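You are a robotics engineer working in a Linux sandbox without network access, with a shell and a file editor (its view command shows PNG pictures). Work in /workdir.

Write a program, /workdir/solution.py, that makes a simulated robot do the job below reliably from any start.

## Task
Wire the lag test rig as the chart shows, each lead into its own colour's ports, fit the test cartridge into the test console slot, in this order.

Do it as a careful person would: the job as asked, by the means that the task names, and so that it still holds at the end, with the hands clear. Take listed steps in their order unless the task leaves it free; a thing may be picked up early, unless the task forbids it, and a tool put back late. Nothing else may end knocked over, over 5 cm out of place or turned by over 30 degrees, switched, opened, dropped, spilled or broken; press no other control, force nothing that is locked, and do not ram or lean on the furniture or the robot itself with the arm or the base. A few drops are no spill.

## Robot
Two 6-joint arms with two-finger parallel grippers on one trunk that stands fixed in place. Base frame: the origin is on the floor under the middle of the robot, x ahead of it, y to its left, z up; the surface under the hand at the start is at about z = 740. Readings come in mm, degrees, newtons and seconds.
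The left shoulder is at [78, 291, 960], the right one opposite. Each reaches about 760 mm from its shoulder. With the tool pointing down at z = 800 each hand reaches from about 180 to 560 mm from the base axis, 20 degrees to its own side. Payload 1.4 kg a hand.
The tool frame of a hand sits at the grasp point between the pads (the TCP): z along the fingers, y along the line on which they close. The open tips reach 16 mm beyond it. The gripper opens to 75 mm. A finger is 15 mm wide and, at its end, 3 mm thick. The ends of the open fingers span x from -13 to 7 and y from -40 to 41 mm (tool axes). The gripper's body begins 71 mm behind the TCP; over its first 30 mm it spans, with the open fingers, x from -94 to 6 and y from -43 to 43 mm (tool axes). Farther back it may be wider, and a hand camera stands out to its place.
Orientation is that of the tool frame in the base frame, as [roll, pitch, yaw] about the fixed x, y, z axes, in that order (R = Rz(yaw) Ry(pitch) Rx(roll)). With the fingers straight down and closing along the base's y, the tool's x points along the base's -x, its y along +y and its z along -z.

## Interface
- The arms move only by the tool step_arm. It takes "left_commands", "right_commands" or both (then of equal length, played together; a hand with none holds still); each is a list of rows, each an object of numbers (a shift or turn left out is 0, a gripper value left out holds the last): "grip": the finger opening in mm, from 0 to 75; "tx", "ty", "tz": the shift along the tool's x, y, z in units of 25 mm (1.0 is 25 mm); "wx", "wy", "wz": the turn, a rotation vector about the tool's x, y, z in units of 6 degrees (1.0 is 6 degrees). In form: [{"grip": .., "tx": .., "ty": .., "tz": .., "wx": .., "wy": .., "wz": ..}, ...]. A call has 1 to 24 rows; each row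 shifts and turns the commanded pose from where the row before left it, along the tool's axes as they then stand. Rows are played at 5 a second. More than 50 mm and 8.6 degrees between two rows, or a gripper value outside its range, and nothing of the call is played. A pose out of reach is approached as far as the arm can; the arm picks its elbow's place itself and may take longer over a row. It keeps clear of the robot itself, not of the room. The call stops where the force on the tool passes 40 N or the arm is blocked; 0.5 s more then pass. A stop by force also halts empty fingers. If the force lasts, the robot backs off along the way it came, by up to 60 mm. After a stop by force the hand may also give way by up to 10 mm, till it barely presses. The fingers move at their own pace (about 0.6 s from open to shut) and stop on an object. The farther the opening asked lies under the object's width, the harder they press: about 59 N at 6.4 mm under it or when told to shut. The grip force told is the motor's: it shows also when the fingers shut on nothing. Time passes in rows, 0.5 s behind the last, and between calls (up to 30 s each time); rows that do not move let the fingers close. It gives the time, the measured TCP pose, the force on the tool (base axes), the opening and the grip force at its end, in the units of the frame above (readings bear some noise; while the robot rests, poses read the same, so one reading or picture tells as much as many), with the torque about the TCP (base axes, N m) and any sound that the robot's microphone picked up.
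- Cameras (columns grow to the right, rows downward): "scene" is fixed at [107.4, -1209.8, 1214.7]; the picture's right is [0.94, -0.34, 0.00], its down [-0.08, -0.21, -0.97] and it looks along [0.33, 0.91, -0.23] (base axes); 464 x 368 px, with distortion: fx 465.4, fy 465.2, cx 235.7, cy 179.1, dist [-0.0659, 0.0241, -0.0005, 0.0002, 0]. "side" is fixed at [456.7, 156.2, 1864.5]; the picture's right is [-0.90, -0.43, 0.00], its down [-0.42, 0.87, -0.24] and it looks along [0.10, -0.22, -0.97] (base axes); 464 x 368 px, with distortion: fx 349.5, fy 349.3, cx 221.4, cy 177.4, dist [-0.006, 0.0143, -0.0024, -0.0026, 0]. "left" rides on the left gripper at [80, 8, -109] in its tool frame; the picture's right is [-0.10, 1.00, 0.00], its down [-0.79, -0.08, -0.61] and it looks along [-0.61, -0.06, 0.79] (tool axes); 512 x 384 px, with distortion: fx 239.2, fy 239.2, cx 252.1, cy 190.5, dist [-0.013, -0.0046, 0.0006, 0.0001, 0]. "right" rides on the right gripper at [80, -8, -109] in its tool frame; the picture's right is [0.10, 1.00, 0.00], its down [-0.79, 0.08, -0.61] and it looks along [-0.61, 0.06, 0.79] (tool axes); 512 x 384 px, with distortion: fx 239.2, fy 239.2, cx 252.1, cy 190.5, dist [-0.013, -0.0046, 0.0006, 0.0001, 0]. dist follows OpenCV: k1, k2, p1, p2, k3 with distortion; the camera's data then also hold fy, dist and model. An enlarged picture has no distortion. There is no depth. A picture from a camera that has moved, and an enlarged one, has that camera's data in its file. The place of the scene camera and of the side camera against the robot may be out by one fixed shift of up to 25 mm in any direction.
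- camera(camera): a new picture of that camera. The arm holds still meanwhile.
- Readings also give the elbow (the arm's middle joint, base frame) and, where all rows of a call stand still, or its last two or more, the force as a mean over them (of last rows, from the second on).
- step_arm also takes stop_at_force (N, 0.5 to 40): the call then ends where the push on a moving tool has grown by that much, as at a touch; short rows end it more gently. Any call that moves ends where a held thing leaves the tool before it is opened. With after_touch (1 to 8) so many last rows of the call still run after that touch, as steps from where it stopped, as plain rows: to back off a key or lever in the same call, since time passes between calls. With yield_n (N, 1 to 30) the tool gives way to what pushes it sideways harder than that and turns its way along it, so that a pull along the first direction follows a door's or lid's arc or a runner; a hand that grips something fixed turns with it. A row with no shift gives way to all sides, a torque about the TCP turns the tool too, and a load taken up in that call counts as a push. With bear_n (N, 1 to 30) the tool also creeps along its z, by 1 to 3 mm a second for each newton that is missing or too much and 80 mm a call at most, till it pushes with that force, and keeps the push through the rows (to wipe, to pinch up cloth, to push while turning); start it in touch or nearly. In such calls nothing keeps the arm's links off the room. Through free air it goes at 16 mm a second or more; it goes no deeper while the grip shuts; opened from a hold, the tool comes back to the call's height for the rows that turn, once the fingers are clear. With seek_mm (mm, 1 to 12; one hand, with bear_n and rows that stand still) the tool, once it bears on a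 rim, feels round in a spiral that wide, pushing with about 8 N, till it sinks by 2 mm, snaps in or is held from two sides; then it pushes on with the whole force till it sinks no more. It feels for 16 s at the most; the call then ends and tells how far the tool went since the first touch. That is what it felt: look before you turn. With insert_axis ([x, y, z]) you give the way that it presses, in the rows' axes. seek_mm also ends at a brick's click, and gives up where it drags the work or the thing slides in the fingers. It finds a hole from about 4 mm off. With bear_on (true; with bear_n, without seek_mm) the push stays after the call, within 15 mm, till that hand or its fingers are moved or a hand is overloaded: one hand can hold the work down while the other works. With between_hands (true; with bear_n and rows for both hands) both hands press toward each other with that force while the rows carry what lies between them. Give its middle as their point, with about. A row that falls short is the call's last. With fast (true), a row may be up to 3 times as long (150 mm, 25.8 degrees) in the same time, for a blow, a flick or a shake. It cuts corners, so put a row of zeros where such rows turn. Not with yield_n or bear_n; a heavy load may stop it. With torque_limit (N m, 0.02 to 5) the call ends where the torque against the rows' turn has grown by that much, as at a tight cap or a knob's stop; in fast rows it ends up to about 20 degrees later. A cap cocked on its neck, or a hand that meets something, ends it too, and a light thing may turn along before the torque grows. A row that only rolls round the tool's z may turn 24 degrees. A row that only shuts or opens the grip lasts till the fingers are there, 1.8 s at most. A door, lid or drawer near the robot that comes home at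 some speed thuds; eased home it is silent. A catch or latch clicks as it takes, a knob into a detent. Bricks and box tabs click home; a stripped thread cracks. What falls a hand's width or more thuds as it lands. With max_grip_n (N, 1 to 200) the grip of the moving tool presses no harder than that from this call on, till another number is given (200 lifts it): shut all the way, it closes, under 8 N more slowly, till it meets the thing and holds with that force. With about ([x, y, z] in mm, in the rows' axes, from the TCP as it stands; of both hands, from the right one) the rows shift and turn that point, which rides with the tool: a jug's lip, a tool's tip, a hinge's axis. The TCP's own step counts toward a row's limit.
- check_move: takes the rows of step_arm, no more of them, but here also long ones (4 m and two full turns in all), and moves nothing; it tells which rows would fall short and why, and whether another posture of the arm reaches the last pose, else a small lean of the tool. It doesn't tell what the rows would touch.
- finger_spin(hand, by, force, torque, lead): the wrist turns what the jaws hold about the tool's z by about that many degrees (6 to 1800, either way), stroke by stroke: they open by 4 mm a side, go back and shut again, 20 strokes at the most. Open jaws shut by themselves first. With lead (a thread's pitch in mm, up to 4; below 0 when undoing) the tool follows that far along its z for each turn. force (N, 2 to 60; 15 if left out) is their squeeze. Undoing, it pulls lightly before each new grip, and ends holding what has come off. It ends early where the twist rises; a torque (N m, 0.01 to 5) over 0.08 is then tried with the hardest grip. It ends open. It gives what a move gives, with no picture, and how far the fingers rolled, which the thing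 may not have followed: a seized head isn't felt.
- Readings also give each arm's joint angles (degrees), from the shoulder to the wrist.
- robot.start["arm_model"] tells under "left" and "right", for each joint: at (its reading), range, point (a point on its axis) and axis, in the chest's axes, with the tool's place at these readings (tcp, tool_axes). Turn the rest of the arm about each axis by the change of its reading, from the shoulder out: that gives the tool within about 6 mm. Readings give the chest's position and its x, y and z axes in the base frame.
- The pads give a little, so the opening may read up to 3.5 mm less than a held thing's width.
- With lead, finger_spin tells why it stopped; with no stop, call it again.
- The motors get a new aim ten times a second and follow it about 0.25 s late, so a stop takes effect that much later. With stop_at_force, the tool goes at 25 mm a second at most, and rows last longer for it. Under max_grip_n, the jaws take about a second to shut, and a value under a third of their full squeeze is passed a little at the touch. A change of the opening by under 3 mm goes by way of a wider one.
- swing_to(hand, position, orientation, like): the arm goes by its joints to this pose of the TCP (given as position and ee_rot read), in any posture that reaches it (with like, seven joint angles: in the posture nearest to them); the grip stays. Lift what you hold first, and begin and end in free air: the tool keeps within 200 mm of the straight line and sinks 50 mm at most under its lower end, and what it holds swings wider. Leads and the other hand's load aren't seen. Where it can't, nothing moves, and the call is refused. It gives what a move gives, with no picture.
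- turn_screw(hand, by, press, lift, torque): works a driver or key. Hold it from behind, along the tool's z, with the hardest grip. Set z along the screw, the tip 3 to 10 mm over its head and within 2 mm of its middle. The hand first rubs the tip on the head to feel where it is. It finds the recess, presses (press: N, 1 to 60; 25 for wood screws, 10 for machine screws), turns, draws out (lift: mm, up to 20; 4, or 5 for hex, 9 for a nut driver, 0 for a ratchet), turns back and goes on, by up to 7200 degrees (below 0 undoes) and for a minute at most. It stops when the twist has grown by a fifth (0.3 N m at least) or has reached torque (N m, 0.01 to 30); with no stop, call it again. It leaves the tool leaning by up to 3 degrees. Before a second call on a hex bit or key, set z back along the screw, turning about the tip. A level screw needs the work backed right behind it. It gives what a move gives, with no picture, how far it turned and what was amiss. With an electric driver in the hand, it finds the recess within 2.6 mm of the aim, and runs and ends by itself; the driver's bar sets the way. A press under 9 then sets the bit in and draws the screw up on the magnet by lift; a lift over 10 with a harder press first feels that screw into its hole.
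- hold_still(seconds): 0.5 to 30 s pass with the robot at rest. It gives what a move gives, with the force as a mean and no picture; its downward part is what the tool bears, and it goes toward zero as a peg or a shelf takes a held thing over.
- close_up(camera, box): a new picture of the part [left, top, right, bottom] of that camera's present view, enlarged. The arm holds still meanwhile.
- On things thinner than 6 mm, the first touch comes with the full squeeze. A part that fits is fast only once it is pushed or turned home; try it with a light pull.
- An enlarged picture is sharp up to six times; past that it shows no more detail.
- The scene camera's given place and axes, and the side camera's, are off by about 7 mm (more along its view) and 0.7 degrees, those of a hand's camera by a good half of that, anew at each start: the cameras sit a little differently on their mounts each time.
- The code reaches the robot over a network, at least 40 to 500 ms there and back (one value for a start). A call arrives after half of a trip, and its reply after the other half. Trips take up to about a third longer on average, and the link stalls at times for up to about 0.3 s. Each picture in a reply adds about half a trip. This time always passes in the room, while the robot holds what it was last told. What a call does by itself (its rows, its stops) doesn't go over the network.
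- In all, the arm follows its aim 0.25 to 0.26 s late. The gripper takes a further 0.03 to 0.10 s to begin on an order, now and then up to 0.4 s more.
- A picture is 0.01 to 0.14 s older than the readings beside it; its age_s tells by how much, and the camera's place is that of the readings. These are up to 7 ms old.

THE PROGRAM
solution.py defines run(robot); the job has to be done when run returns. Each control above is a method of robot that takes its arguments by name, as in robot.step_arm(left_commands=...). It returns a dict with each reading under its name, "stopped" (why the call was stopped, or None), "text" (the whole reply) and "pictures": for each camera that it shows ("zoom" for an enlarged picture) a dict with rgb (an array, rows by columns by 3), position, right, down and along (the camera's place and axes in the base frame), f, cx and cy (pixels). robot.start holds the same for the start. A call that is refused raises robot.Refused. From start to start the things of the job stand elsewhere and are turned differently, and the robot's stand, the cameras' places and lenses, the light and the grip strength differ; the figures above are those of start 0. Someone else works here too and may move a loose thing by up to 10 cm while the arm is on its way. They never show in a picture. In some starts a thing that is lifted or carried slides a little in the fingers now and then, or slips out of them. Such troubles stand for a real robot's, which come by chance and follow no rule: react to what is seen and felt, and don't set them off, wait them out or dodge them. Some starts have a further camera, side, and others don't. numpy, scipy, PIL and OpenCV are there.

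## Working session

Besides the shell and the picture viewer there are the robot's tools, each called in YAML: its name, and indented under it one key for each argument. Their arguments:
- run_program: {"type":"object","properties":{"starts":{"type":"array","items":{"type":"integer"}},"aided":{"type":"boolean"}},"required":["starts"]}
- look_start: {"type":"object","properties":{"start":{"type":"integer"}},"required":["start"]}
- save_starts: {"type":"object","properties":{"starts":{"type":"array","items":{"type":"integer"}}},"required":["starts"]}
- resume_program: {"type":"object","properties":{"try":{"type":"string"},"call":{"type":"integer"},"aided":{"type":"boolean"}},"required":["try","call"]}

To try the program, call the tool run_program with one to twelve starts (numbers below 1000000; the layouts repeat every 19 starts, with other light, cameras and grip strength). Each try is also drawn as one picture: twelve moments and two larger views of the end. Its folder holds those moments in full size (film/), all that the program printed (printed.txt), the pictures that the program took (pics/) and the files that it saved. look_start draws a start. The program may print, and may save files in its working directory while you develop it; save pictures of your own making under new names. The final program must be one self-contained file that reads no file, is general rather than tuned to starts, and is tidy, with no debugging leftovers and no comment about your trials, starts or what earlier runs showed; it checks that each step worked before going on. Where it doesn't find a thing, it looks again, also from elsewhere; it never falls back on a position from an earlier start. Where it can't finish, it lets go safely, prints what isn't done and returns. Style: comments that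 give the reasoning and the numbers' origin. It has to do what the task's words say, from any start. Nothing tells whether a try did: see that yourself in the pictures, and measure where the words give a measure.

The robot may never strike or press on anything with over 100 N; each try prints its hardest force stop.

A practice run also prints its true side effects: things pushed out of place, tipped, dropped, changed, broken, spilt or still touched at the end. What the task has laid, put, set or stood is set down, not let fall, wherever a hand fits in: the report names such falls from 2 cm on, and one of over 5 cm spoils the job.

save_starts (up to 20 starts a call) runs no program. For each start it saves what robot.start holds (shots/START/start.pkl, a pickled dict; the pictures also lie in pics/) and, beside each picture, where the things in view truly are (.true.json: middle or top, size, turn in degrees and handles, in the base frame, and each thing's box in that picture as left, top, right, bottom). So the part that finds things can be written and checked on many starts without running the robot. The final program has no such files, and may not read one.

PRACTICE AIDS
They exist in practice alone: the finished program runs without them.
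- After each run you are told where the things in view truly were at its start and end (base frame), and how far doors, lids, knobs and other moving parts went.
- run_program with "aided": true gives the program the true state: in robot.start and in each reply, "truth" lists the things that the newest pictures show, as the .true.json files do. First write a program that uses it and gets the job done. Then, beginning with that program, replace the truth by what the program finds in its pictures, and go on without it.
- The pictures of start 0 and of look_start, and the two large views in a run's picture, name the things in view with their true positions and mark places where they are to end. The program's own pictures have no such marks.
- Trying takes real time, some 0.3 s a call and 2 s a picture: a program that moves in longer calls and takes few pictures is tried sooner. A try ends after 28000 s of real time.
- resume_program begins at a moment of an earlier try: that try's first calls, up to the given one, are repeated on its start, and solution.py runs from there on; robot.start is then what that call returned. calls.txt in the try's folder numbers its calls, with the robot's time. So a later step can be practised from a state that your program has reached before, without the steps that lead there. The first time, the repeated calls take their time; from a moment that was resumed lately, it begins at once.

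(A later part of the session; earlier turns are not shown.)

```bash
cd /workdir && cat src/r_fit.py src/z_run.py src/g_cartridge.py
```

```text
# ------------------------------------------------------------------------- fitting the cartridge
PAD_MIDDLE = np.array([-7.0, 0, 0])             # tool frame; it is put at CARRY_AT on the cartridge
CARRY_AT = (HEIGHT - 12) * Z


def carried(values):
    """Foot and axes, in the tool frame, of a cartridge that is that far off the intended hold."""
    axes = hand_axes(0).T @ rot(values[3:])
    return PAD_MIDDLE + hand_axes(0).T @ values[:3] - axes @ CARRY_AT, axes


def carried_in(picture, values):
    foot, axes = carried(values)
    return picture.from_tool(foot), picture.tool @ axes


class Fitting:
    """The cartridge's way into the slot. The console is the leftmost casing: this is the left arm's work."""

    def __init__(self, place):
        self.place, self.rig, self.arm = place, place.rig, place.left
        self.hold = np.zeros(6)
        self.in_slot = self.home = False

    def pose_for(self, foot, axes):
        point, own = carried(self.hold)
        return putting(point, foot, axes @ own.T)

    def foot(self):
        return self.arm.where(carried(self.hold)[0])

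    def see_standing(self):
        """With the hand over it, measure where the cartridge stands."""
        place = self.place
        picture = place.zoom(self.arm, place.cartridge[:3] + 45 * Z, 2.5)
        fit = Fit([(picture, picture.clear(1))], standing, cartridge_outline, place.cartridge, [4, 4, 1, 4], 4)
        log("standing", fit.values - place.cartridge, fit.share())  # DEV
        if fit.share() < 0.55:
            raise Failed("the cartridge does not show where it stood")
        place.cartridge = fit.values

    def see_hold(self, reach=4):
        picture = self.place.zoom(self.arm, self.arm.where(carried(self.hold)[0] + [25, 0, -15]), 3)
        picture.gap = THICKNESS
        view, spread = [(picture, picture.clear(0.5))], [3, 0.4, 3, 0.4, 2, 0.4]
        fit = Fit(view, carried_in, cartridge_outline, self.hold, spread, reach)
        log("carried", fit.values, fit.share(), fit.doubt)  # DEV
        if fit.share() < 0.5:
            raise Failed("the cartridge does not show between the fingers")
        self.hold = fit.values
        return picture

    def take(self):
        place, arm = self.place, self.arm
        place.cartridge[3] = (place.cartridge[3] + 90) % 180 - 90       # both faces are alike
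        self.hold = np.zeros(6)
        origin, axes = standing(None, place.cartridge)
        place.travel(arm, self.pose_for(origin + 45 * Z, axes), grip=50)
        self.see_standing()
        origin, axes = standing(None, place.cartridge)
        arm.move(self.pose_for(origin + 32 * Z, axes), self.pose_for(origin, axes), step=8, rest=3)
        arm.settle(PAD_MIDDLE, origin + CARRY_AT, axes @ hand_axes(0), 1.0, np.diag([0.3, 1, 0.2]) @ axes.T, 3)
        arm.play([], grip=THICKNESS + 6, rest=1)
        arm.grip(0)
        p, r = arm.pose()
        self.hold = np.r_[hand_axes(0) @ ((origin + CARRY_AT - p) @ r - PAD_MIDDLE),
                          rotvec(hand_axes(0) @ r.T @ axes)] * [1, 0, 1, 0, 1, 0]
        log("took", arm.gap, self.hold)  # DEV
        if not THICKNESS - 4 < arm.gap < THICKNESS + 2:
            raise Failed("the fingers have not got the cartridge")
        arm.shift(20 * Z, step=8)
        self.see_hold()

    def stand(self, spot):
        """Carry it low over the bench, so that it would land on its foot, and stand it on that spot."""
        arm, (origin, axes) = self.arm, standing(None, spot)
        over = np.r_[origin[:2], max(self.foot()[2], origin[2] + 20)]
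        arm.move(self.pose_for(over, axes), self.pose_for(origin + 12 * Z, axes), step=20)
        self.see_hold()
        arm.move(self.pose_for(origin - 2.5 * Z, axes), step=3, rest=3)
        self.place.cartridge = np.r_[self.foot()[:2], spot[2:]]
        log("stood", self.foot() - origin)  # DEV
        arm.grip(50)
        arm.shift(48 * Z, step=12, rest=3)
        self.see_standing()

    def stand_aside(self):
        """The leads would sweep the cartridge over: move it to bare bench, beyond their reach."""
        place, rig = self.place, self.rig
        corner = rig.world([-270, 0, 0])
        place.face(self.arm, corner, 330)
        picture = place.zoom(self.arm, corner, 1.5)
        points = rig.world(grid(0 * X, X, np.arange(-420.0, -150, 2), Y, np.arange(-300.0, 150, 2)))
        bench = colour_maps(rig.balanced(picture), picture.focal[0] / 330)["bench"] * picture.clear(2)
        bare = ndimage.distance_transform_edt(picture.sample(picture.project(points), bench) > 0.5, 2)
        bare = ndimage.minimum_filter1d(bare, int(LENGTH - THICKNESS) // 2, 0) - THICKNESS / 2
        x, y, _ = np.moveaxis(rig.local(points), -1, 0)
        merit = np.minimum(bare, 40) - 0.5 * np.maximum(x + 290, 0) + 0.1 * y
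        best = np.unravel_index(merit.argmax(), merit.shape)
        log("aside", x[best], y[best], bare[best])  # DEV
        if bare[best] < 15:
            raise Failed("there is no bare spot for the cartridge")
        place.find_cartridge()
        self.take()
        self.stand(np.r_[points[best], rig.pose[3]])
        return True

    def sunk(self):
        return self.rig.world(SLOT_AT)[2] + SLOT_RIM - self.foot()[2]

    def enter(self):
        """Set the foot into the slot. At the edge of reach the hand has to lean, and the cartridge with it."""
        place, rig, arm = self.place, self.rig, self.arm
        mouth = rig.world(SLOT_AT + SLOT_RIM * Z)
        for lean, yaw in itertools.product(range(4, 16), (-90, 90)):
            axes = rig.axes @ rot(-lean * Y) @ rot(yaw * Z)
            if arm.reaches(*self.pose_for(mouth + [3, 0, 8], axes)):
                break
        log("enter", lean, yaw)  # DEV
        arm.move(self.pose_for(np.r_[self.foot()[:2], mouth[2] + 15], arm.pose()[1] @ carried(self.hold)[1]),
                 self.pose_for(mouth + [-50, 0, 20], axes), step=25, rest=1)
        for _ in range(5):
            arm.move(self.pose_for(mouth + 8 * Z, axes), step=8, rest=3)
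            picture = self.see_hold(2)
            foot, seen = carried_in(picture, self.hold)
            fit = Fit([(picture, picture.clear(0.7, [foot + CASE @ seen.T]))], standing, slot_outline,
                      np.r_[rig.world(SLOT_AT), rig.pose[3]], [2, 2, 1, 1], 2.5)
            log("slot", fit.values - np.r_[rig.world(SLOT_AT), rig.pose[3]], fit.share(), fit.doubt)  # DEV
            point = carried(self.hold)[0]
            aim = self.foot() - foot + fit.values[:3] + SLOT_RIM * Z
            arm.settle(point, aim + [0.5, 0, 6], rot((fit.values[3] - rig.pose[3]) * Z) @ self.pose_for(aim, axes)[1],
                       0.5, np.diag([0.7, 1, 0.15]))
            place.zoom(arm, arm.where(point + [25, 0, -15]), 3)  # DEV
            arm.shift((aim - self.foot()) * Z - Z, step=2.5, rest=3)
            log("lowered", self.foot() - aim)  # DEV
            place.zoom(arm, arm.where(point + [25, 0, -15]), 3)  # DEV
            for size in (1.5, 2.5, 3.5):
                command = arm.pressing(point, -3 * Z, 3)
                turns = [size * np.array([0, 0, 0, np.cos(a), np.sin(a), np.sin(1.5 * a)]) for a in np.arange(0, 12.6, 1.05)]
                arm.ease_to(command, [command + turn for turn in turns] + [command])
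                log("wiggled", self.foot() - aim, rotvec(arm.pose()[1] @ carried(self.hold)[1] @ axes.T), arm.heard)  # DEV
                place.zoom(arm, arm.where(point + [25, 0, -15]), 3)  # DEV
                if self.sunk() > 4.5:
                    arm.ease_to(arm.at_rest)
                    self.in_slot = True
                    arm.grip(THICKNESS + 8)
                    place.zoom(arm, arm.where(point + [25, 0, -15]), 3)  # DEV
                    arm.grip(50)
                    place.zoom(arm, arm.where(point + [25, 0, -15]), 3)  # DEV
                    p, r = arm.pose()
                    arm.move((p + [3, 0, 45], rot(-8 * Y) @ r), (p + [-50, 0, 60], rot(-8 * Y) @ r), step=12)
                    return
            arm.ease_to(arm.at_rest)
        raise Failed("the cartridge does not enter the slot")

    def seat(self):
        """How high the cartridge's foot is over the slot's floor, seen from the front; None if not there."""
        place, slot = self.place, self.rig.world(SLOT_AT + SLOT_FLOOR * Z)
        place.face(self.arm, slot + 20 * Z, 230, tilt=58)
        picture = place.zoom(self.arm, slot + 10 * Z, 2.5)
        self.rig.align(picture, place.plugged)
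        fit = max((Fit([(picture, picture.clear(1))], lambda _, v: (slot + v[:3], self.rig.axes @ rot(v[3:]) @ rot(90 * Z)),
                       cartridge_outline, [0, 0, z, 0, 0, 0], [0.7, 1, 4, 2, 3, 0.5], 3) for z in (0, 4, 8)), key=Fit.share)
        log("seat", fit.values, fit.share(), fit.doubt)  # DEV
        return fit.values[2] if fit.share() > 0.5 else None

    def press_home(self):
        place, arm = self.place, self.arm
        height = self.seat()
        if height is None:
            self.in_slot = False
            raise Failed("the cartridge does not show in the slot")
        top = self.rig.world(SLOT_AT + (SLOT_FLOOR + HEIGHT + height) * Z)
        place.travel(arm, putting(FINGERTIP, top + 25 * Z, hand_axes(22)), grip=0)
        arm.move(putting(FINGERTIP, top, hand_axes(22)), step=5, rest=3)
        arm.heard = ""
        for force in (6, 10, 15, 20, 25, 30):
            command = arm.pressing(FINGERTIP, -force * Z, 3, 1)
            arm.ease_to(command, rest=2)
            log("press", force, arm.where(FINGERTIP) - top, arm.heard, arm.force)  # DEV
            if "snap" in arm.heard:
                break
        arm.ease_to(arm.at_rest)
        arm.shift([-3, 0, 25], step=12)
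        self.seat()


def run(robot):
    place = Workplace(robot)
    wiring = Wiring(place)
    for arm in (place.right, place.left):
        place.survey(arm)
        wiring.take_stock(arm)
    place.find_cartridge()
    wiring.wire_all()
    place.park(place.working)
    print("missing", wiring.missing())
# ------------------------------------------------------------------------ the cartridge and slot
# The cartridge's frame: origin in the middle of its foot, x along it, z up. Both faces bear a
# label with a row of colour bars, whose hues are listed from left to right.
LENGTH, THICKNESS, HEIGHT = 85.5, 16.0, 66.5
BALL = unit(np.array([v for v in itertools.product((-1.0, 0, 1), repeat=3) if any(v)]))
HALF = np.array([LENGTH, THICKNESS, HEIGHT]) / 2
CASE = (box_corners(1.5 - HALF, HALF - 1.5)[:, None] + 1.5 * BALL).reshape(-1, 3) + HALF * Z
LABEL = [box_corners((-35.4, -8, 30.5), (35.4, -8.01, 60.9)), box_corners((-23.1, -8, 44.8), (32, -8.01, 58.1))]
BAR_HUES = (54, 180, 125, 305, 0, 232)
BARS = np.array([(-18.5 + 9.18 * k, -8, 51.5) for k in range(6)])
# The slot, in the rig's frame: a collar of four walls, the long ones cut lower but for their ends.
# It leaves the cartridge half a millimetre on each side.
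SLOT_AT, SLOT_FLOOR, SLOT_RIM = np.array([54.0, -18, 54.5]), 3.0, 16.1
COLLAR_WALLS = [box_corners(*corners) * [end, side, 1] for end in (-1, 1) for side in (-1, 1)
                for corners in ([(0, 8.3, 0), (43.6, 12.3, 13.1)], [(35.2, 8.3, 0), (43.6, 12.3, SLOT_RIM)],
                                [(43.6, 0, 0), (47.6, 8.3, SLOT_RIM)])]


def standing(_, values):
    """Origin and axes from position (3) and heading."""
    return values[:3], rot(values[3] * Z)


def cartridge_outline(picture, origin, axes):
    """The case's outline (part 0), and that of the label if it is turned to the camera (part 1)."""
    side = unit(picture.eye - origin) @ axes[:, 1]
    pieces = [CASE] + [piece * [-np.sign(side), -np.sign(side), 1] for piece in LABEL if abs(side) > 0.2]
    points, normals, _ = zip(*(outline(picture, [origin + piece @ axes.T]) for piece in pieces))
    parts = np.arange(sum(map(len, points))) >= len(points[0])
    return np.vstack(points), np.vstack(normals), parts


def slot_outline(picture, origin, axes):
    return outline(picture, [origin + wall @ axes.T for wall in COLLAR_WALLS])


def find_label(picture, rgb, bench):
    """Position and heading of a cartridge standing on the bench, told by its bars; or None."""
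    bars = [ramp(hue_strength(rgb, hue), 0.2, 0.35) * picture.clear(2) for hue in BAR_HUES]
    region = grid(picture.eye * [1, 1, 0] + (bench + BARS[0, 2]) * Z, X, np.arange(-400.0, 400, 1.5),
                  Y, np.arange(-400.0, 400, 1.5))
    magenta = picture.sample(picture.project(region), bars[3])          # nothing else has this hue
    spots = region[magenta > max(0.4, np.sort(magenta, None)[-2000] - 1e-3)][:9000]
    if not len(spots):
        return None
    yaws = np.arange(-180.0, 180, 3)
    turns = np.array([rot(yaw * Z) for yaw in yaws])
    score = sum(picture.sample(picture.project(spots[:, None] + turns @ (at + shift - BARS[3])), bar)
                for at, bar in zip(BARS, bars) for shift in box_corners((-3, 0, -4), (3, 0, 4))[[0, 1, 4, 5]]) / 24
    spot, turn = np.unravel_index(score.argmax(), score.shape)
    log("  label", score.max(), lvl=2)  # DEV
    return np.r_[spots[spot] - turns[turn] @ BARS[3], yaws[turn]] if score.max() > 0.55 else None
```

```bash
cd /workdir && cat src/c_picture.py src/d_rig.py src/e_edges.py
```

```text
# ------------------------------------------------------------------------------------- pictures
def camera_axes(data):
    return orthonormal(np.array([data["right"], data["down"], data["along"]], float).T)


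class Picture:
    """A hand camera's picture, with the arm's state when it was taken."""

    def __init__(self, data, arm):
        self.arm, self.gap = arm, arm.gap
        self.rgb = np.asarray(data["rgb"], np.float32)
        self.size = np.array(self.rgb.shape[1::-1])
        self.focal = np.array([data["f"], data.get("fy", data["f"])])
        self.centre = np.array([data["cx"], data["cy"]])
        self.dist = data.get("dist", np.zeros(5))
        # The camera's place is told more finely than the joint angles, so these are taken from it.
        axes = camera_axes(data) @ arm.mount_axes.T
        q = arm.inverse(data["position"] - axes @ arm.mount, axes, arm.q)
        self.q = arm.q = arm.q if q is None else q
        self.torque = arm.motor_torque(self.q)
        self.wobble = np.zeros(6)               # joint errors of this picture alone
        self.place()

    def place(self):
        """Work out where hand and camera truly were, from the present calibration."""
        arm = self.arm
        self.true_q = self.q + arm.misreading(self.torque) + self.wobble
        tcp, self.tool, self.joint_axes, joint_points = arm.forward(self.true_q)
        self.tcp, self.joint_points = tcp + arm.base_shift, joint_points + arm.base_shift
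        self.eye = self.tcp + self.tool @ (arm.mount + arm.errors[6:9])
        self.axes = self.tool @ rot(arm.errors[9:12]) @ arm.mount_axes

    def from_tool(self, points):
        return self.tcp + np.asarray(points, float) @ self.tool.T

    def to_tool(self, points):
        return (points - self.tcp) @ self.tool

    def project(self, points):
        local = (points - self.eye) @ self.axes
        x, y = np.moveaxis(local[..., :2] / np.maximum(local[..., 2:], 1.0), -1, 0)
        k1, k2, p1, p2, _ = self.dist
        r2 = np.minimum(x * x + y * y, 2.5)     # past the picture's corner the lens model folds back
        near = r2 < 2.5
        radial = 1 + k1 * r2 + k2 * r2 * r2
        u = x * radial + near * (2 * p1 * x * y + p2 * (r2 + 2 * x * x))
        v = y * radial + near * (2 * p2 * x * y + p1 * (r2 + 2 * y * y))
        return np.stack([u, v], -1) * self.focal + self.centre

    def scale(self, point):
        """Pixels per mm at that point."""
        return self.focal[0] / max((point - self.eye) @ self.axes[:, 2], 1.0)

    def sample(self, pixels, image=None):
        """Values at a two-dimensional array of pixel places; zero outside the picture."""
        pixels = np.clip(pixels, -9, 9999).astype(np.float32)
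        return cv2.remap(self.rgb if image is None else image, pixels, None, cv2.INTER_LINEAR)

    def cover(self, pieces, margin):
        """Mask of what convex pieces (corner points) hide, grown by margin pixels."""
        mask = np.zeros(self.rgb.shape[:2], np.uint8)
        for corners in pieces:
            hull = cv2.convexHull(np.clip(self.project(corners), -9999, 9999).round().astype(np.int32))
            cv2.fillConvexPoly(mask, hull, 1)
            cv2.polylines(mask, [hull], True, 1, 2 * int(margin) + 1)
        return mask

    def clear(self, margin=1.0, also=()):
        """1 where the room is seen, 0 on the own gripper (grown by margin mm) and on `also`."""
        body = box_corners((-94, -48, -95), (6, 48, -62))
        pieces = [self.from_tool(piece) for piece in finger_pieces(self.gap) + [body]]
        mask = 1 - self.cover(pieces + list(also), margin * self.scale(self.tcp))
        mask[[0, -1]] = mask[:, [0, -1]] = 0
        return mask.astype(np.float32)


def hsv(rgb):
    return np.moveaxis(cv2.cvtColor(rgb.astype(np.float32), cv2.COLOR_RGB2HSV), -1, 0)


def hue_strength(rgb, wanted):
    """Saturation where a balanced pixel has that hue. Yellow is near the bench's, so it is narrow."""
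    hue, saturation, value = hsv(rgb)
    width = 8 if wanted == HUES["yellow"] else 15
    return ramp(abs(wrap(hue - wanted)), 2 * width, width) * saturation * ramp(value, 0, 0.15)


def colour_maps(rgb, scale):
    """From 0 to 1, how much each pixel of a balanced picture looks like each lead, or the bench."""
    rgb = cv2.GaussianBlur(rgb.astype(np.float32), (0, 0), 0.6)
    ratio = rgb / BENCH_RGB
    light = ratio.mean(-1) + 0.01
    cool = (ratio[..., 2] - ratio[..., 0]) / light      # 0 on the beige bench, 0.2 on white or grey
    plain = ramp(np.ptp(ratio, axis=-1) / light, 0.14, 0.08)
    # The light varies twofold across the bench, so brightness is judged against the bench nearby.
    nearby = [ndimage.uniform_filter(image, int(70 * scale)) + 1e-3 for image in (plain * light, plain)]
    light, saturation = light * nearby[1] / nearby[0], hsv(rgb)[1]
    maps = {colour: ramp(hue_strength(rgb, hue) - 0.12 * (colour == "yellow"), 0.18, 0.38)
            for colour, hue in HUES.items()}
    maps["white"] = ramp(cool, 0.05, 0.11) * ramp(saturation, 0.22, 0.14) * ramp(light, 0.95, 1.2)
    maps["black"] = ramp(saturation, 0.4, 0.25) * ramp(light - np.clip(cool, 0, 0.2), 0.4, 0.28)
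    maps["bench"] = cv2.medianBlur((plain * ramp(light, 0.4, 0.6)).astype(np.float32), 5)
    return maps


def peaks(score, floor, spacing):
    """Index tuples of the local maxima above floor, best first."""
    found = np.argwhere((score > floor) & (score == ndimage.maximum_filter(score, spacing)))
    return sorted(map(tuple, found), key=lambda index: -score[index])


# ---------------------------------------------------------------- the rig, and calibration on it
class Rig:
    """Where the rig stands and how both arms misread: one least-squares fit to all sightings."""

    # Spread of the unknowns before any picture. The rig: x, y, bench height, heading. An arm: as
    # Arm.errors, from the robot's description (2 to 6 degrees in all; camera 4 mm, 0.4 degrees).
    RIG_SPREAD = [100, 300, 4, 10]
    ARM_SPREAD = [0.5, 0.5, 0.5, 2, 2, 2] + [3] * 3 + [0.4] * 3 + [4, 6, 3]
    WOBBLE = np.array([0.04, 0.03, 0.03, 0.05, 0.07, 0.07])     # what the arm's model leaves over
    SLACK = np.array([0.12, 0.04, 0.04, 0.08, 0.2, 0.1])        # the same after a quick move

    def __init__(self, arms):
        self.arms = arms
        self.guess = np.array([550.0, 340, 737, 0])   # at the edge of reach, on the bench, facing us
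        self.pose = self.guess.copy()
        self.sightings = []
        self.bench_rgb = {}

    @property
    def axes(self):
        return rot(self.pose[3] * Z)

    @property
    def bench(self):
        return self.pose[2]

    def world(self, points):
        return self.pose[:3] + np.asarray(points, float) @ self.axes.T

    def local(self, points):
        return (points - self.pose[:3]) @ self.axes

    def port(self, index):
        return self.world([0, -PORTS[index][1], PORT_HEIGHT])

    def balanced(self, picture):
        """The picture with its camera's colour cast and brightness taken out."""
        return picture.rgb / self.bench_rgb[picture.arm] * BENCH_RGB

    def learn_bench_colour(self, picture):
        points = grid(picture.eye * [1, 1, 0] + self.bench * Z, X, np.arange(0, 250, 3.0),
                      Y, np.arange(-120, 120, 3.0))
        pixels = picture.project(points)
        seen = (picture.sample(pixels, picture.clear(6)) > 0.99) & (self.local(points)[..., 0] < -50)
        self.bench_rgb[picture.arm] = np.median(picture.sample(pixels)[seen], 0)

    def linearise(self, picture, points, pixels, on_tool):
        """Pixel misses of one sighting, and their slopes by the unknowns and by the wobble."""
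        arm = picture.arm
        picture.wobble = np.zeros(6)
        picture.place()
        at = picture.from_tool(points) if on_tool else self.world(points)
        seen = picture.project(at)
        by_point = np.stack([picture.project(at + 0.01 * axis) - seen for axis in (X, Y, Z)], -1) * 100

        def turning(axes, centres):
            return np.radians(np.cross(axes, at[:, None] - centres)).transpose(0, 2, 1)

        slopes = np.zeros((len(at), 2, 4 + 15 * len(self.arms)))
        by_joint, by_base = np.zeros((len(at), 2, 6)), -by_point * (not on_tool)
        if not on_tool:
            by_joint = -by_point @ turning(picture.joint_axes, picture.joint_points)
            slopes[..., :4] = np.dstack([by_point, by_point @ turning(Z[None], self.pose[:3])])
        first = 4 + 15 * self.arms.index(arm)
        slopes[..., first:first + 15] = np.dstack(
            [by_joint - by_base @ arm.start_levers, -by_point @ picture.tool,
             -by_point @ turning(picture.tool.T, picture.eye), by_base])
        return (pixels - seen).ravel(), slopes.reshape(2 * len(at), -1), by_joint.reshape(-1, 6)

    def add(self, picture, points, pixels, noise, on_tool=False):
        """Take in points (rig frame, or tool frame) seen at pixels, and fit everything anew."""
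        self.sightings.append((picture, np.array(points, float), np.array(pixels), noise, on_tool,
                               np.ones(2 * len(points))))
        spread = np.array(self.RIG_SPREAD + self.ARM_SPREAD * len(self.arms)) + 1e-4
        for round_ in range(8):
            now = np.concatenate([self.pose - self.guess] + [arm.errors for arm in self.arms])
            normal, pull, parts = np.diag(spread ** -2), -now / spread ** 2, []
            for shot, where, seen, sigma, fixed, trust in self.sightings:
                miss, slopes, by_joint = self.linearise(shot, where, seen, fixed)
                weight = np.linalg.inv(np.diag(sigma ** 2 / trust)
                                       + by_joint * self.WOBBLE ** 2 @ by_joint.T)
                normal += slopes.T @ weight @ slopes
                pull += slopes.T @ weight @ miss
                parts.append((miss, slopes, by_joint, weight))
            step = np.linalg.solve(normal, pull)
            self.pose = self.pose + step[:4]
            for arm, change in zip(self.arms, step[4:].reshape(-1, 15)):
                arm.errors = arm.errors + change
            change = 0
            for (shot, _, _, sigma, _, trust), (miss, slopes, by_joint, weight) in zip(self.sightings, parts):
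                miss = miss - slopes @ step
                shot.wobble = self.WOBBLE ** 2 * (by_joint.T @ weight @ miss)
                shot.place()
                if round_:                      # a ring that was mistaken loses its say
                    new = 1 / (1 + ((miss - by_joint @ shot.wobble) / (3 * sigma)) ** 2)
                    change, trust[:] = max(change, abs(new - trust).max()), new
                shot.left_over = miss - by_joint @ shot.wobble  # DEV
            if round_ and abs(step).max() < 0.05 and change < 0.1:
                break
        self.cov = np.linalg.inv(normal)  # DEV

    def match_rings(self, picture, depth):
        """Pixels of coloured rings by port index, found without knowing where the rig stands.

        The picture is redrawn on a plane that far behind the supposed fronts. However wrong the
        pose, the row of rings then maps to the ports' spacing by a projective map of a line,
        which any three of them fix.
        """
        _, across, up = self.axes.T
        foot = self.world([depth, self.local(picture.eye)[1], 0])
        points = grid(foot, up, np.arange(-40.0, 100), -across, np.arange(-420.0, 420))
        pixels = picture.project(points)
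        front = picture.sample(pixels, self.balanced(picture) * picture.clear(4)[..., None])
        radius = np.hypot(*np.mgrid[-15:16, -15:16])
        ring, around = (radius > 4.5) & (radius < 8.3), (radius > 11) & (radius < 15) | (radius < 2)
        kernel = (ring / ring.sum() - 2 * around / around.sum()).astype(np.float32)
        spots = []
        for colour, hue in HUES.items():
            score = cv2.filter2D(hue_strength(front, hue), -1, kernel)
            spots += [(colour, spot) for spot in peaks(score, 0.2, 21)[:4]]
        pairs = [(index, spot) for colour, spot in spots
                 for index, port in enumerate(PORTS) if port[0] == colour]
        if len(pairs) < 8:
            return {}
        along = np.array([PORTS[index][1] for index, _ in pairs], float)
        row, column = np.array([spot for _, spot in pairs], float).T
        best, best_score = [], 0
        for three in map(list, itertools.combinations(np.argsort(along), 3)):
            ratio = np.diff(column[three]) / np.maximum(np.diff(along[three]), 1e-6)
            if ratio.min() < 0.6 or ratio.max() > 1.6:
                continue
            s, u = along[three], column[three]
            a, b, c = np.linalg.solve(np.c_[s, np.ones(3), -s * u], u)
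            line = np.polyfit(u, row[three], 1)
            miss = np.hypot((a * along + b) / (c * along + 1) - column, np.polyval(line, column) - row)
            score = np.maximum(1 - (miss / 4) ** 2, 0).sum()
            if score > best_score and abs(line[0]) < 0.25 and abs(c) < 1e-3:
                best, best_score = np.flatnonzero(miss < 4), score
        return {pairs[k][0]: pixels[pairs[k][1]] for k in best} if len(best) >= 5 else {}

    def fit_ring(self, picture, index, clear, reach):
        """Where on the front a port's middle shows, looked for within reach mm, or None.

        The middle is the point about which six rings of one colour each explain the patch best.
        """
        _, across, up = self.axes.T
        centre = self.port(index)
        scale = picture.scale(centre)
        pitch, blur = max(0.2, 0.5 / scale), max(0.12, 0.75 / scale)
        steps = np.arange(-10.5 - reach, 10.5 + reach, pitch)
        pixels = picture.project(grid(centre, across, steps, up, steps))
        seen = picture.sample(pixels, clear) > 0.99
        colours = picture.sample(pixels)[seen]
        places = np.stack(np.meshgrid(steps, steps, indexing="ij"), -1)[seen]
        enough = 0.22 * np.pi * (10.5 / pitch) ** 2

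        def explain(middle, softness, stride=1, trust=None):
            offset = places[::stride] - middle
            radius = norm(offset)
            inside = radius < 10.5
            if inside.sum() * stride < enough:
                return None
            offset, radius, values = offset[inside], radius[inside], colours[::stride][inside]
            edge = np.tanh((radius[:, None] - RING_EDGES) / (1.25 * softness))
            basis = np.c_[edge, np.ones(len(edge))]
            weighted = basis.T * (1 if trust is None else trust[inside])
            levels = np.linalg.solve(weighted @ basis + np.diag([0.3] * 5 + [0]), weighted @ values)
            rest = values - basis @ levels
            slope = (1 - edge ** 2) / (1.25 * softness) @ levels[:5]
            return rest.var(0).sum() / (values.var(0).sum() + 1), inside, rest, slope, unit(offset)

        shifts = np.arange(-reach, reach + 0.1, 0.75)
        tried = [(explain(np.array(m), max(blur, 0.4), 3), m) for m in itertools.product(shifts, shifts)]
        tried = [(fit[0], m) for fit, m in tried if fit is not None]
        if not tried:
            return None
        middle, trust = np.array(min(tried)[1]), np.ones(len(places))
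        for softness in [max(blur, 0.4)] * 3 + [blur] * 5:
            fit = explain(middle, softness, trust=trust)
            if fit is None:
                return None
            unexplained, inside, rest, slope, outward = fit
            trust[inside] = 1 / (1 + (norm(rest) / (4 * np.median(norm(rest)))) ** 2)
            normal = outward.T * (trust[inside] * (slope ** 2).sum(1)) @ outward + np.eye(2)
            middle = middle - np.linalg.solve(normal, outward.T @ (trust[inside] * (slope * rest).sum(1)))
        log("  ring", index, middle, round(unexplained, 2), lvl=2)  # DEV
        if unexplained > 0.35 or abs(middle).max() > reach + 0.75:
            return None
        return centre + middle[0] * across + middle[1] * up

    def sight(self, picture, hidden=(), search=False):
        """Improve the calibration with the rings in a picture; returns the ports that were seen."""
        if search:
            depths = (0, -25, 25) if self.sightings else (0, -30, 30, -60, 60, -90, -120)
            rough = max((self.match_rings(picture, depth) for depth in depths), key=len)
            log("  rough", list(rough))  # DEV
            if rough:
                self.add(picture, [self.local(self.port(i)) for i in rough], list(rough.values()), 1.5)
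                self.sightings.pop()
            elif not any(shot.arm is picture.arm for shot, *_ in self.sightings):
                return []
        clear = picture.clear(5 if search else 0.3, hidden)
        found = {}
        for index in range(len(PORTS)):
            sight_line = self.port(index) - picture.eye
            pixel = picture.project(self.port(index))
            facing = unit(sight_line) @ self.axes[:, 0]
            if facing > 0.45 and norm(sight_line) < 480 and np.all(abs(pixel / picture.size - 0.5) < 0.5):
                found[index] = self.fit_ring(picture, index, clear, 3.0)
        found = {index: picture.project(at) for index, at in found.items() if at is not None}
        if found:
            noise = 0.25 + 0.06 * picture.scale(self.port(min(found)))
            self.add(picture, [self.local(self.port(i)) for i in found], list(found.values()), noise)
        return list(found)

    def align(self, picture, plugged):
        """Correct one picture's pose by all the coloured rings and wired plugs in it.

        After a quick move the joints lie anywhere in their play, which shifts a view by up to 3 mm.
        """
        nearest = min(range(len(PORTS)), key=lambda index: norm(picture.project(self.port(index)) - picture.size / 2))
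        scale, rgb, clear = picture.scale(self.port(nearest)), self.balanced(picture), picture.clear(2)
        reach, score, full = int(6 * scale), 0, 0
        for colour, hue in HUES.items():
            rings = [[self.port(index) + radius * CIRCLE for index in ports_of(colour)] for radius in RING_EDGES[2:4]]
            plugs = [piece for index in ports_of(colour) if index in plugged
                     for piece in plug_pieces(self.port(index) + plugged[index] * X, self.axes)[BODY:]]
            drawn = np.maximum(picture.cover(rings[1], 0) - picture.cover(rings[0], 0), picture.cover(plugs, 0))
            fine, coarse = (cv2.GaussianBlur(drawn.astype(np.float32), (0, 0), blur * scale) for blur in (0.5, 2))
            shown = np.pad(np.minimum(hue_strength(rgb, hue), 0.5) * clear, reach).astype(np.float32)
            score = score + cv2.matchTemplate(shown, (fine - coarse) * clear, cv2.TM_CCORR)
            full += 0.5 * ((fine - coarse) * fine * clear).sum()
        score = cv2.resize(score, None, fx=5, fy=5, interpolation=cv2.INTER_LANCZOS4)
        shift = (np.array(cv2.minMaxLoc(score)[3]) - 2) / 5 - reach
        log("  align", shift / scale, score.max() / max(full, 1), full / scale ** 2, lvl=2)  # DEV
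        picture.aligned = (shift / scale, score.max() / max(full, 1), full / scale ** 2)  # DEV
        if score.max() > max(0.35 * full, 4 * scale ** 2):
            at = self.port(nearest)[None]
            slopes = self.linearise(picture, self.local(at), picture.project(at), False)[2] * self.SLACK
            picture.wobble = self.SLACK * np.linalg.lstsq(slopes, shift, rcond=None)[0]
            picture.place()


# ------------------------------------------------------------------- fitting shapes to outlines
def outline(picture, pieces, spacing=4.0):
    """Points along the outline of convex pieces (corner points), every few pixels.

    Returns the points, the outline's outward normals in the picture, and the piece of each.
    """
    pixels = [picture.project(piece).astype(np.float32) for piece in pieces]
    hulls = [cv2.convexHull(flat, returnPoints=False).ravel() for flat in pixels]
    points, normals, owners = [], [], []
    for k, (piece, flat, hull) in enumerate(zip(pieces, pixels, hulls)):
        loop = np.r_[hull, hull[0]]
        run = np.r_[0, np.cumsum(norm(np.diff(flat[loop], axis=0)))]
        at = np.arange(0, run[-1], spacing)

        def along(values, places):
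            return np.stack([np.interp(places % run[-1], run, v) for v in values[loop].T], -1)

        normal = unit(along(flat, at + 1) - along(flat, at - 1))[:, ::-1] * [1, -1]
        outside = along(flat, at) + 1.5 * normal
        free = np.ones(len(at), bool)
        for other in set(range(len(pieces))) - {k}:
            corners = pixels[other][hulls[other]]
            outward = (np.roll(corners, -1, 0) - corners)[:, ::-1] * [1, -1]
            free &= (outside @ outward.T > (corners * outward).sum(1)).any(1)
        points.append(along(piece, at)[free])
        normals.append(normal[free])
        owners.append(np.full(free.sum(), k))
    return np.vstack(points), np.vstack(normals), np.concatenate(owners)


def edge_offsets(picture, pixels, normals, reach, clear):
    """Along each normal: offset of the likeliest edge within reach, its contrast, and if seen."""
    steps = np.arange(-np.ceil(reach) - 2, np.ceil(reach) + 2.1, 0.5)
    across = normals[:, ::-1] * [1, -1]
    lines = pixels[:, None] + steps[:, None] * normals[:, None]
    # Square roots, so that an edge between two dark things counts too.
    profile = np.sqrt(sum(picture.sample(lines + k * across[:, None]) for k in (-1.3, 0, 1.3)) / 3)
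    change = norm(profile[:, 4:] - profile[:, :-4])
    steps = steps[2:-2]
    crest = (change[:, 1:-1] >= change[:, :-2]) & (change[:, 1:-1] >= change[:, 2:])
    best = 1 + (crest * np.tanh(change[:, 1:-1] / 3) * np.exp(-(steps[1:-1] / reach) ** 2)).argmax(1)
    before, top, after = (change[np.arange(len(best)), best + k] for k in (-1, 0, 1))
    fine = np.clip((after - before) / np.maximum(2 * top - before - after, 1e-3), -1, 1) / 4
    seen = picture.sample(pixels[:, None] + [[-2], [2]] * normals[:, None], clear).min(1) > 0.99
    return steps[best] + fine, top, seen


class Fit:
    """A shape's parameters moved till its edges lie on those of one or more pictures.

    place(picture, values) gives the shape's (origin, axes); edges(picture, origin, axes) gives
    points, normals and part numbers; views are (picture, mask) pairs; spread says how well the
    start values are known, and reach (mm) how far off the edges may be at first.
    """

    def __init__(self, views, place, edges, start, spread, reach):
        values, spread = np.array(start, float), np.array(spread, float)
        for narrowing in (1, 0.7, 0.5, 0.3, 0.15, 0, 0):
            rows = []
            for picture, clear in views:
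                origin, axes = place(picture, values)
                points, normals, parts = edges(picture, origin, axes)
                pixels, own = picture.project(points), (points - origin) @ axes
                width = max(2.0, narrowing * reach * picture.scale(origin))
                offset, contrast, seen = edge_offsets(picture, pixels, normals, width, clear)
                slopes = []
                for change in 0.01 * np.eye(len(values)):
                    origin, axes = place(picture, values + change)
                    slopes.append(100 * ((picture.project(origin + own @ axes.T) - pixels) * normals).sum(1))
                rows.append(np.c_[offset, contrast, np.full(len(seen), width), parts,
                                  np.transpose(slopes)][seen])
                drawn = (pixels + offset[:, None] * normals)[seen]  # DEV
            rows = np.vstack(rows)
            (offset, contrast, width, parts), slopes = rows[:, :4].T, rows[:, 4:]
            step = np.zeros(len(values))
            for softness in (1, 0.6, 0.4, 0.3, 0.3):
                weight = np.tanh(contrast) ** 2 / (1 + ((offset - slopes @ step) / (softness * width)) ** 2) ** 2
                weight = weight / width         # neighbouring points err alike: each counts less
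                normal = slopes.T * weight @ slopes + np.diag(spread ** -2)
                step = np.linalg.solve(normal, slopes.T @ (weight * offset) + (start - values) / spread ** 2)
            values = values + step
        self.values, self.parts = values, parts
        self.doubt = np.sqrt(np.diag(np.linalg.inv(normal)))
        self.good = (abs(offset - slopes @ step) < 1.3) & (contrast > 0.45)
        dbg("fit", views, [p.project(edges(p, *place(p, values))[0]) for p, _ in views], drawn, self)  # DEV

    def share(self, *parts):
        """The share of those parts' outline in view (all, if none is named) that lies on an edge."""
        mine = np.isin(self.parts, parts or self.parts)
        return self.good[mine].sum() / max(mine.sum(), 6)
```

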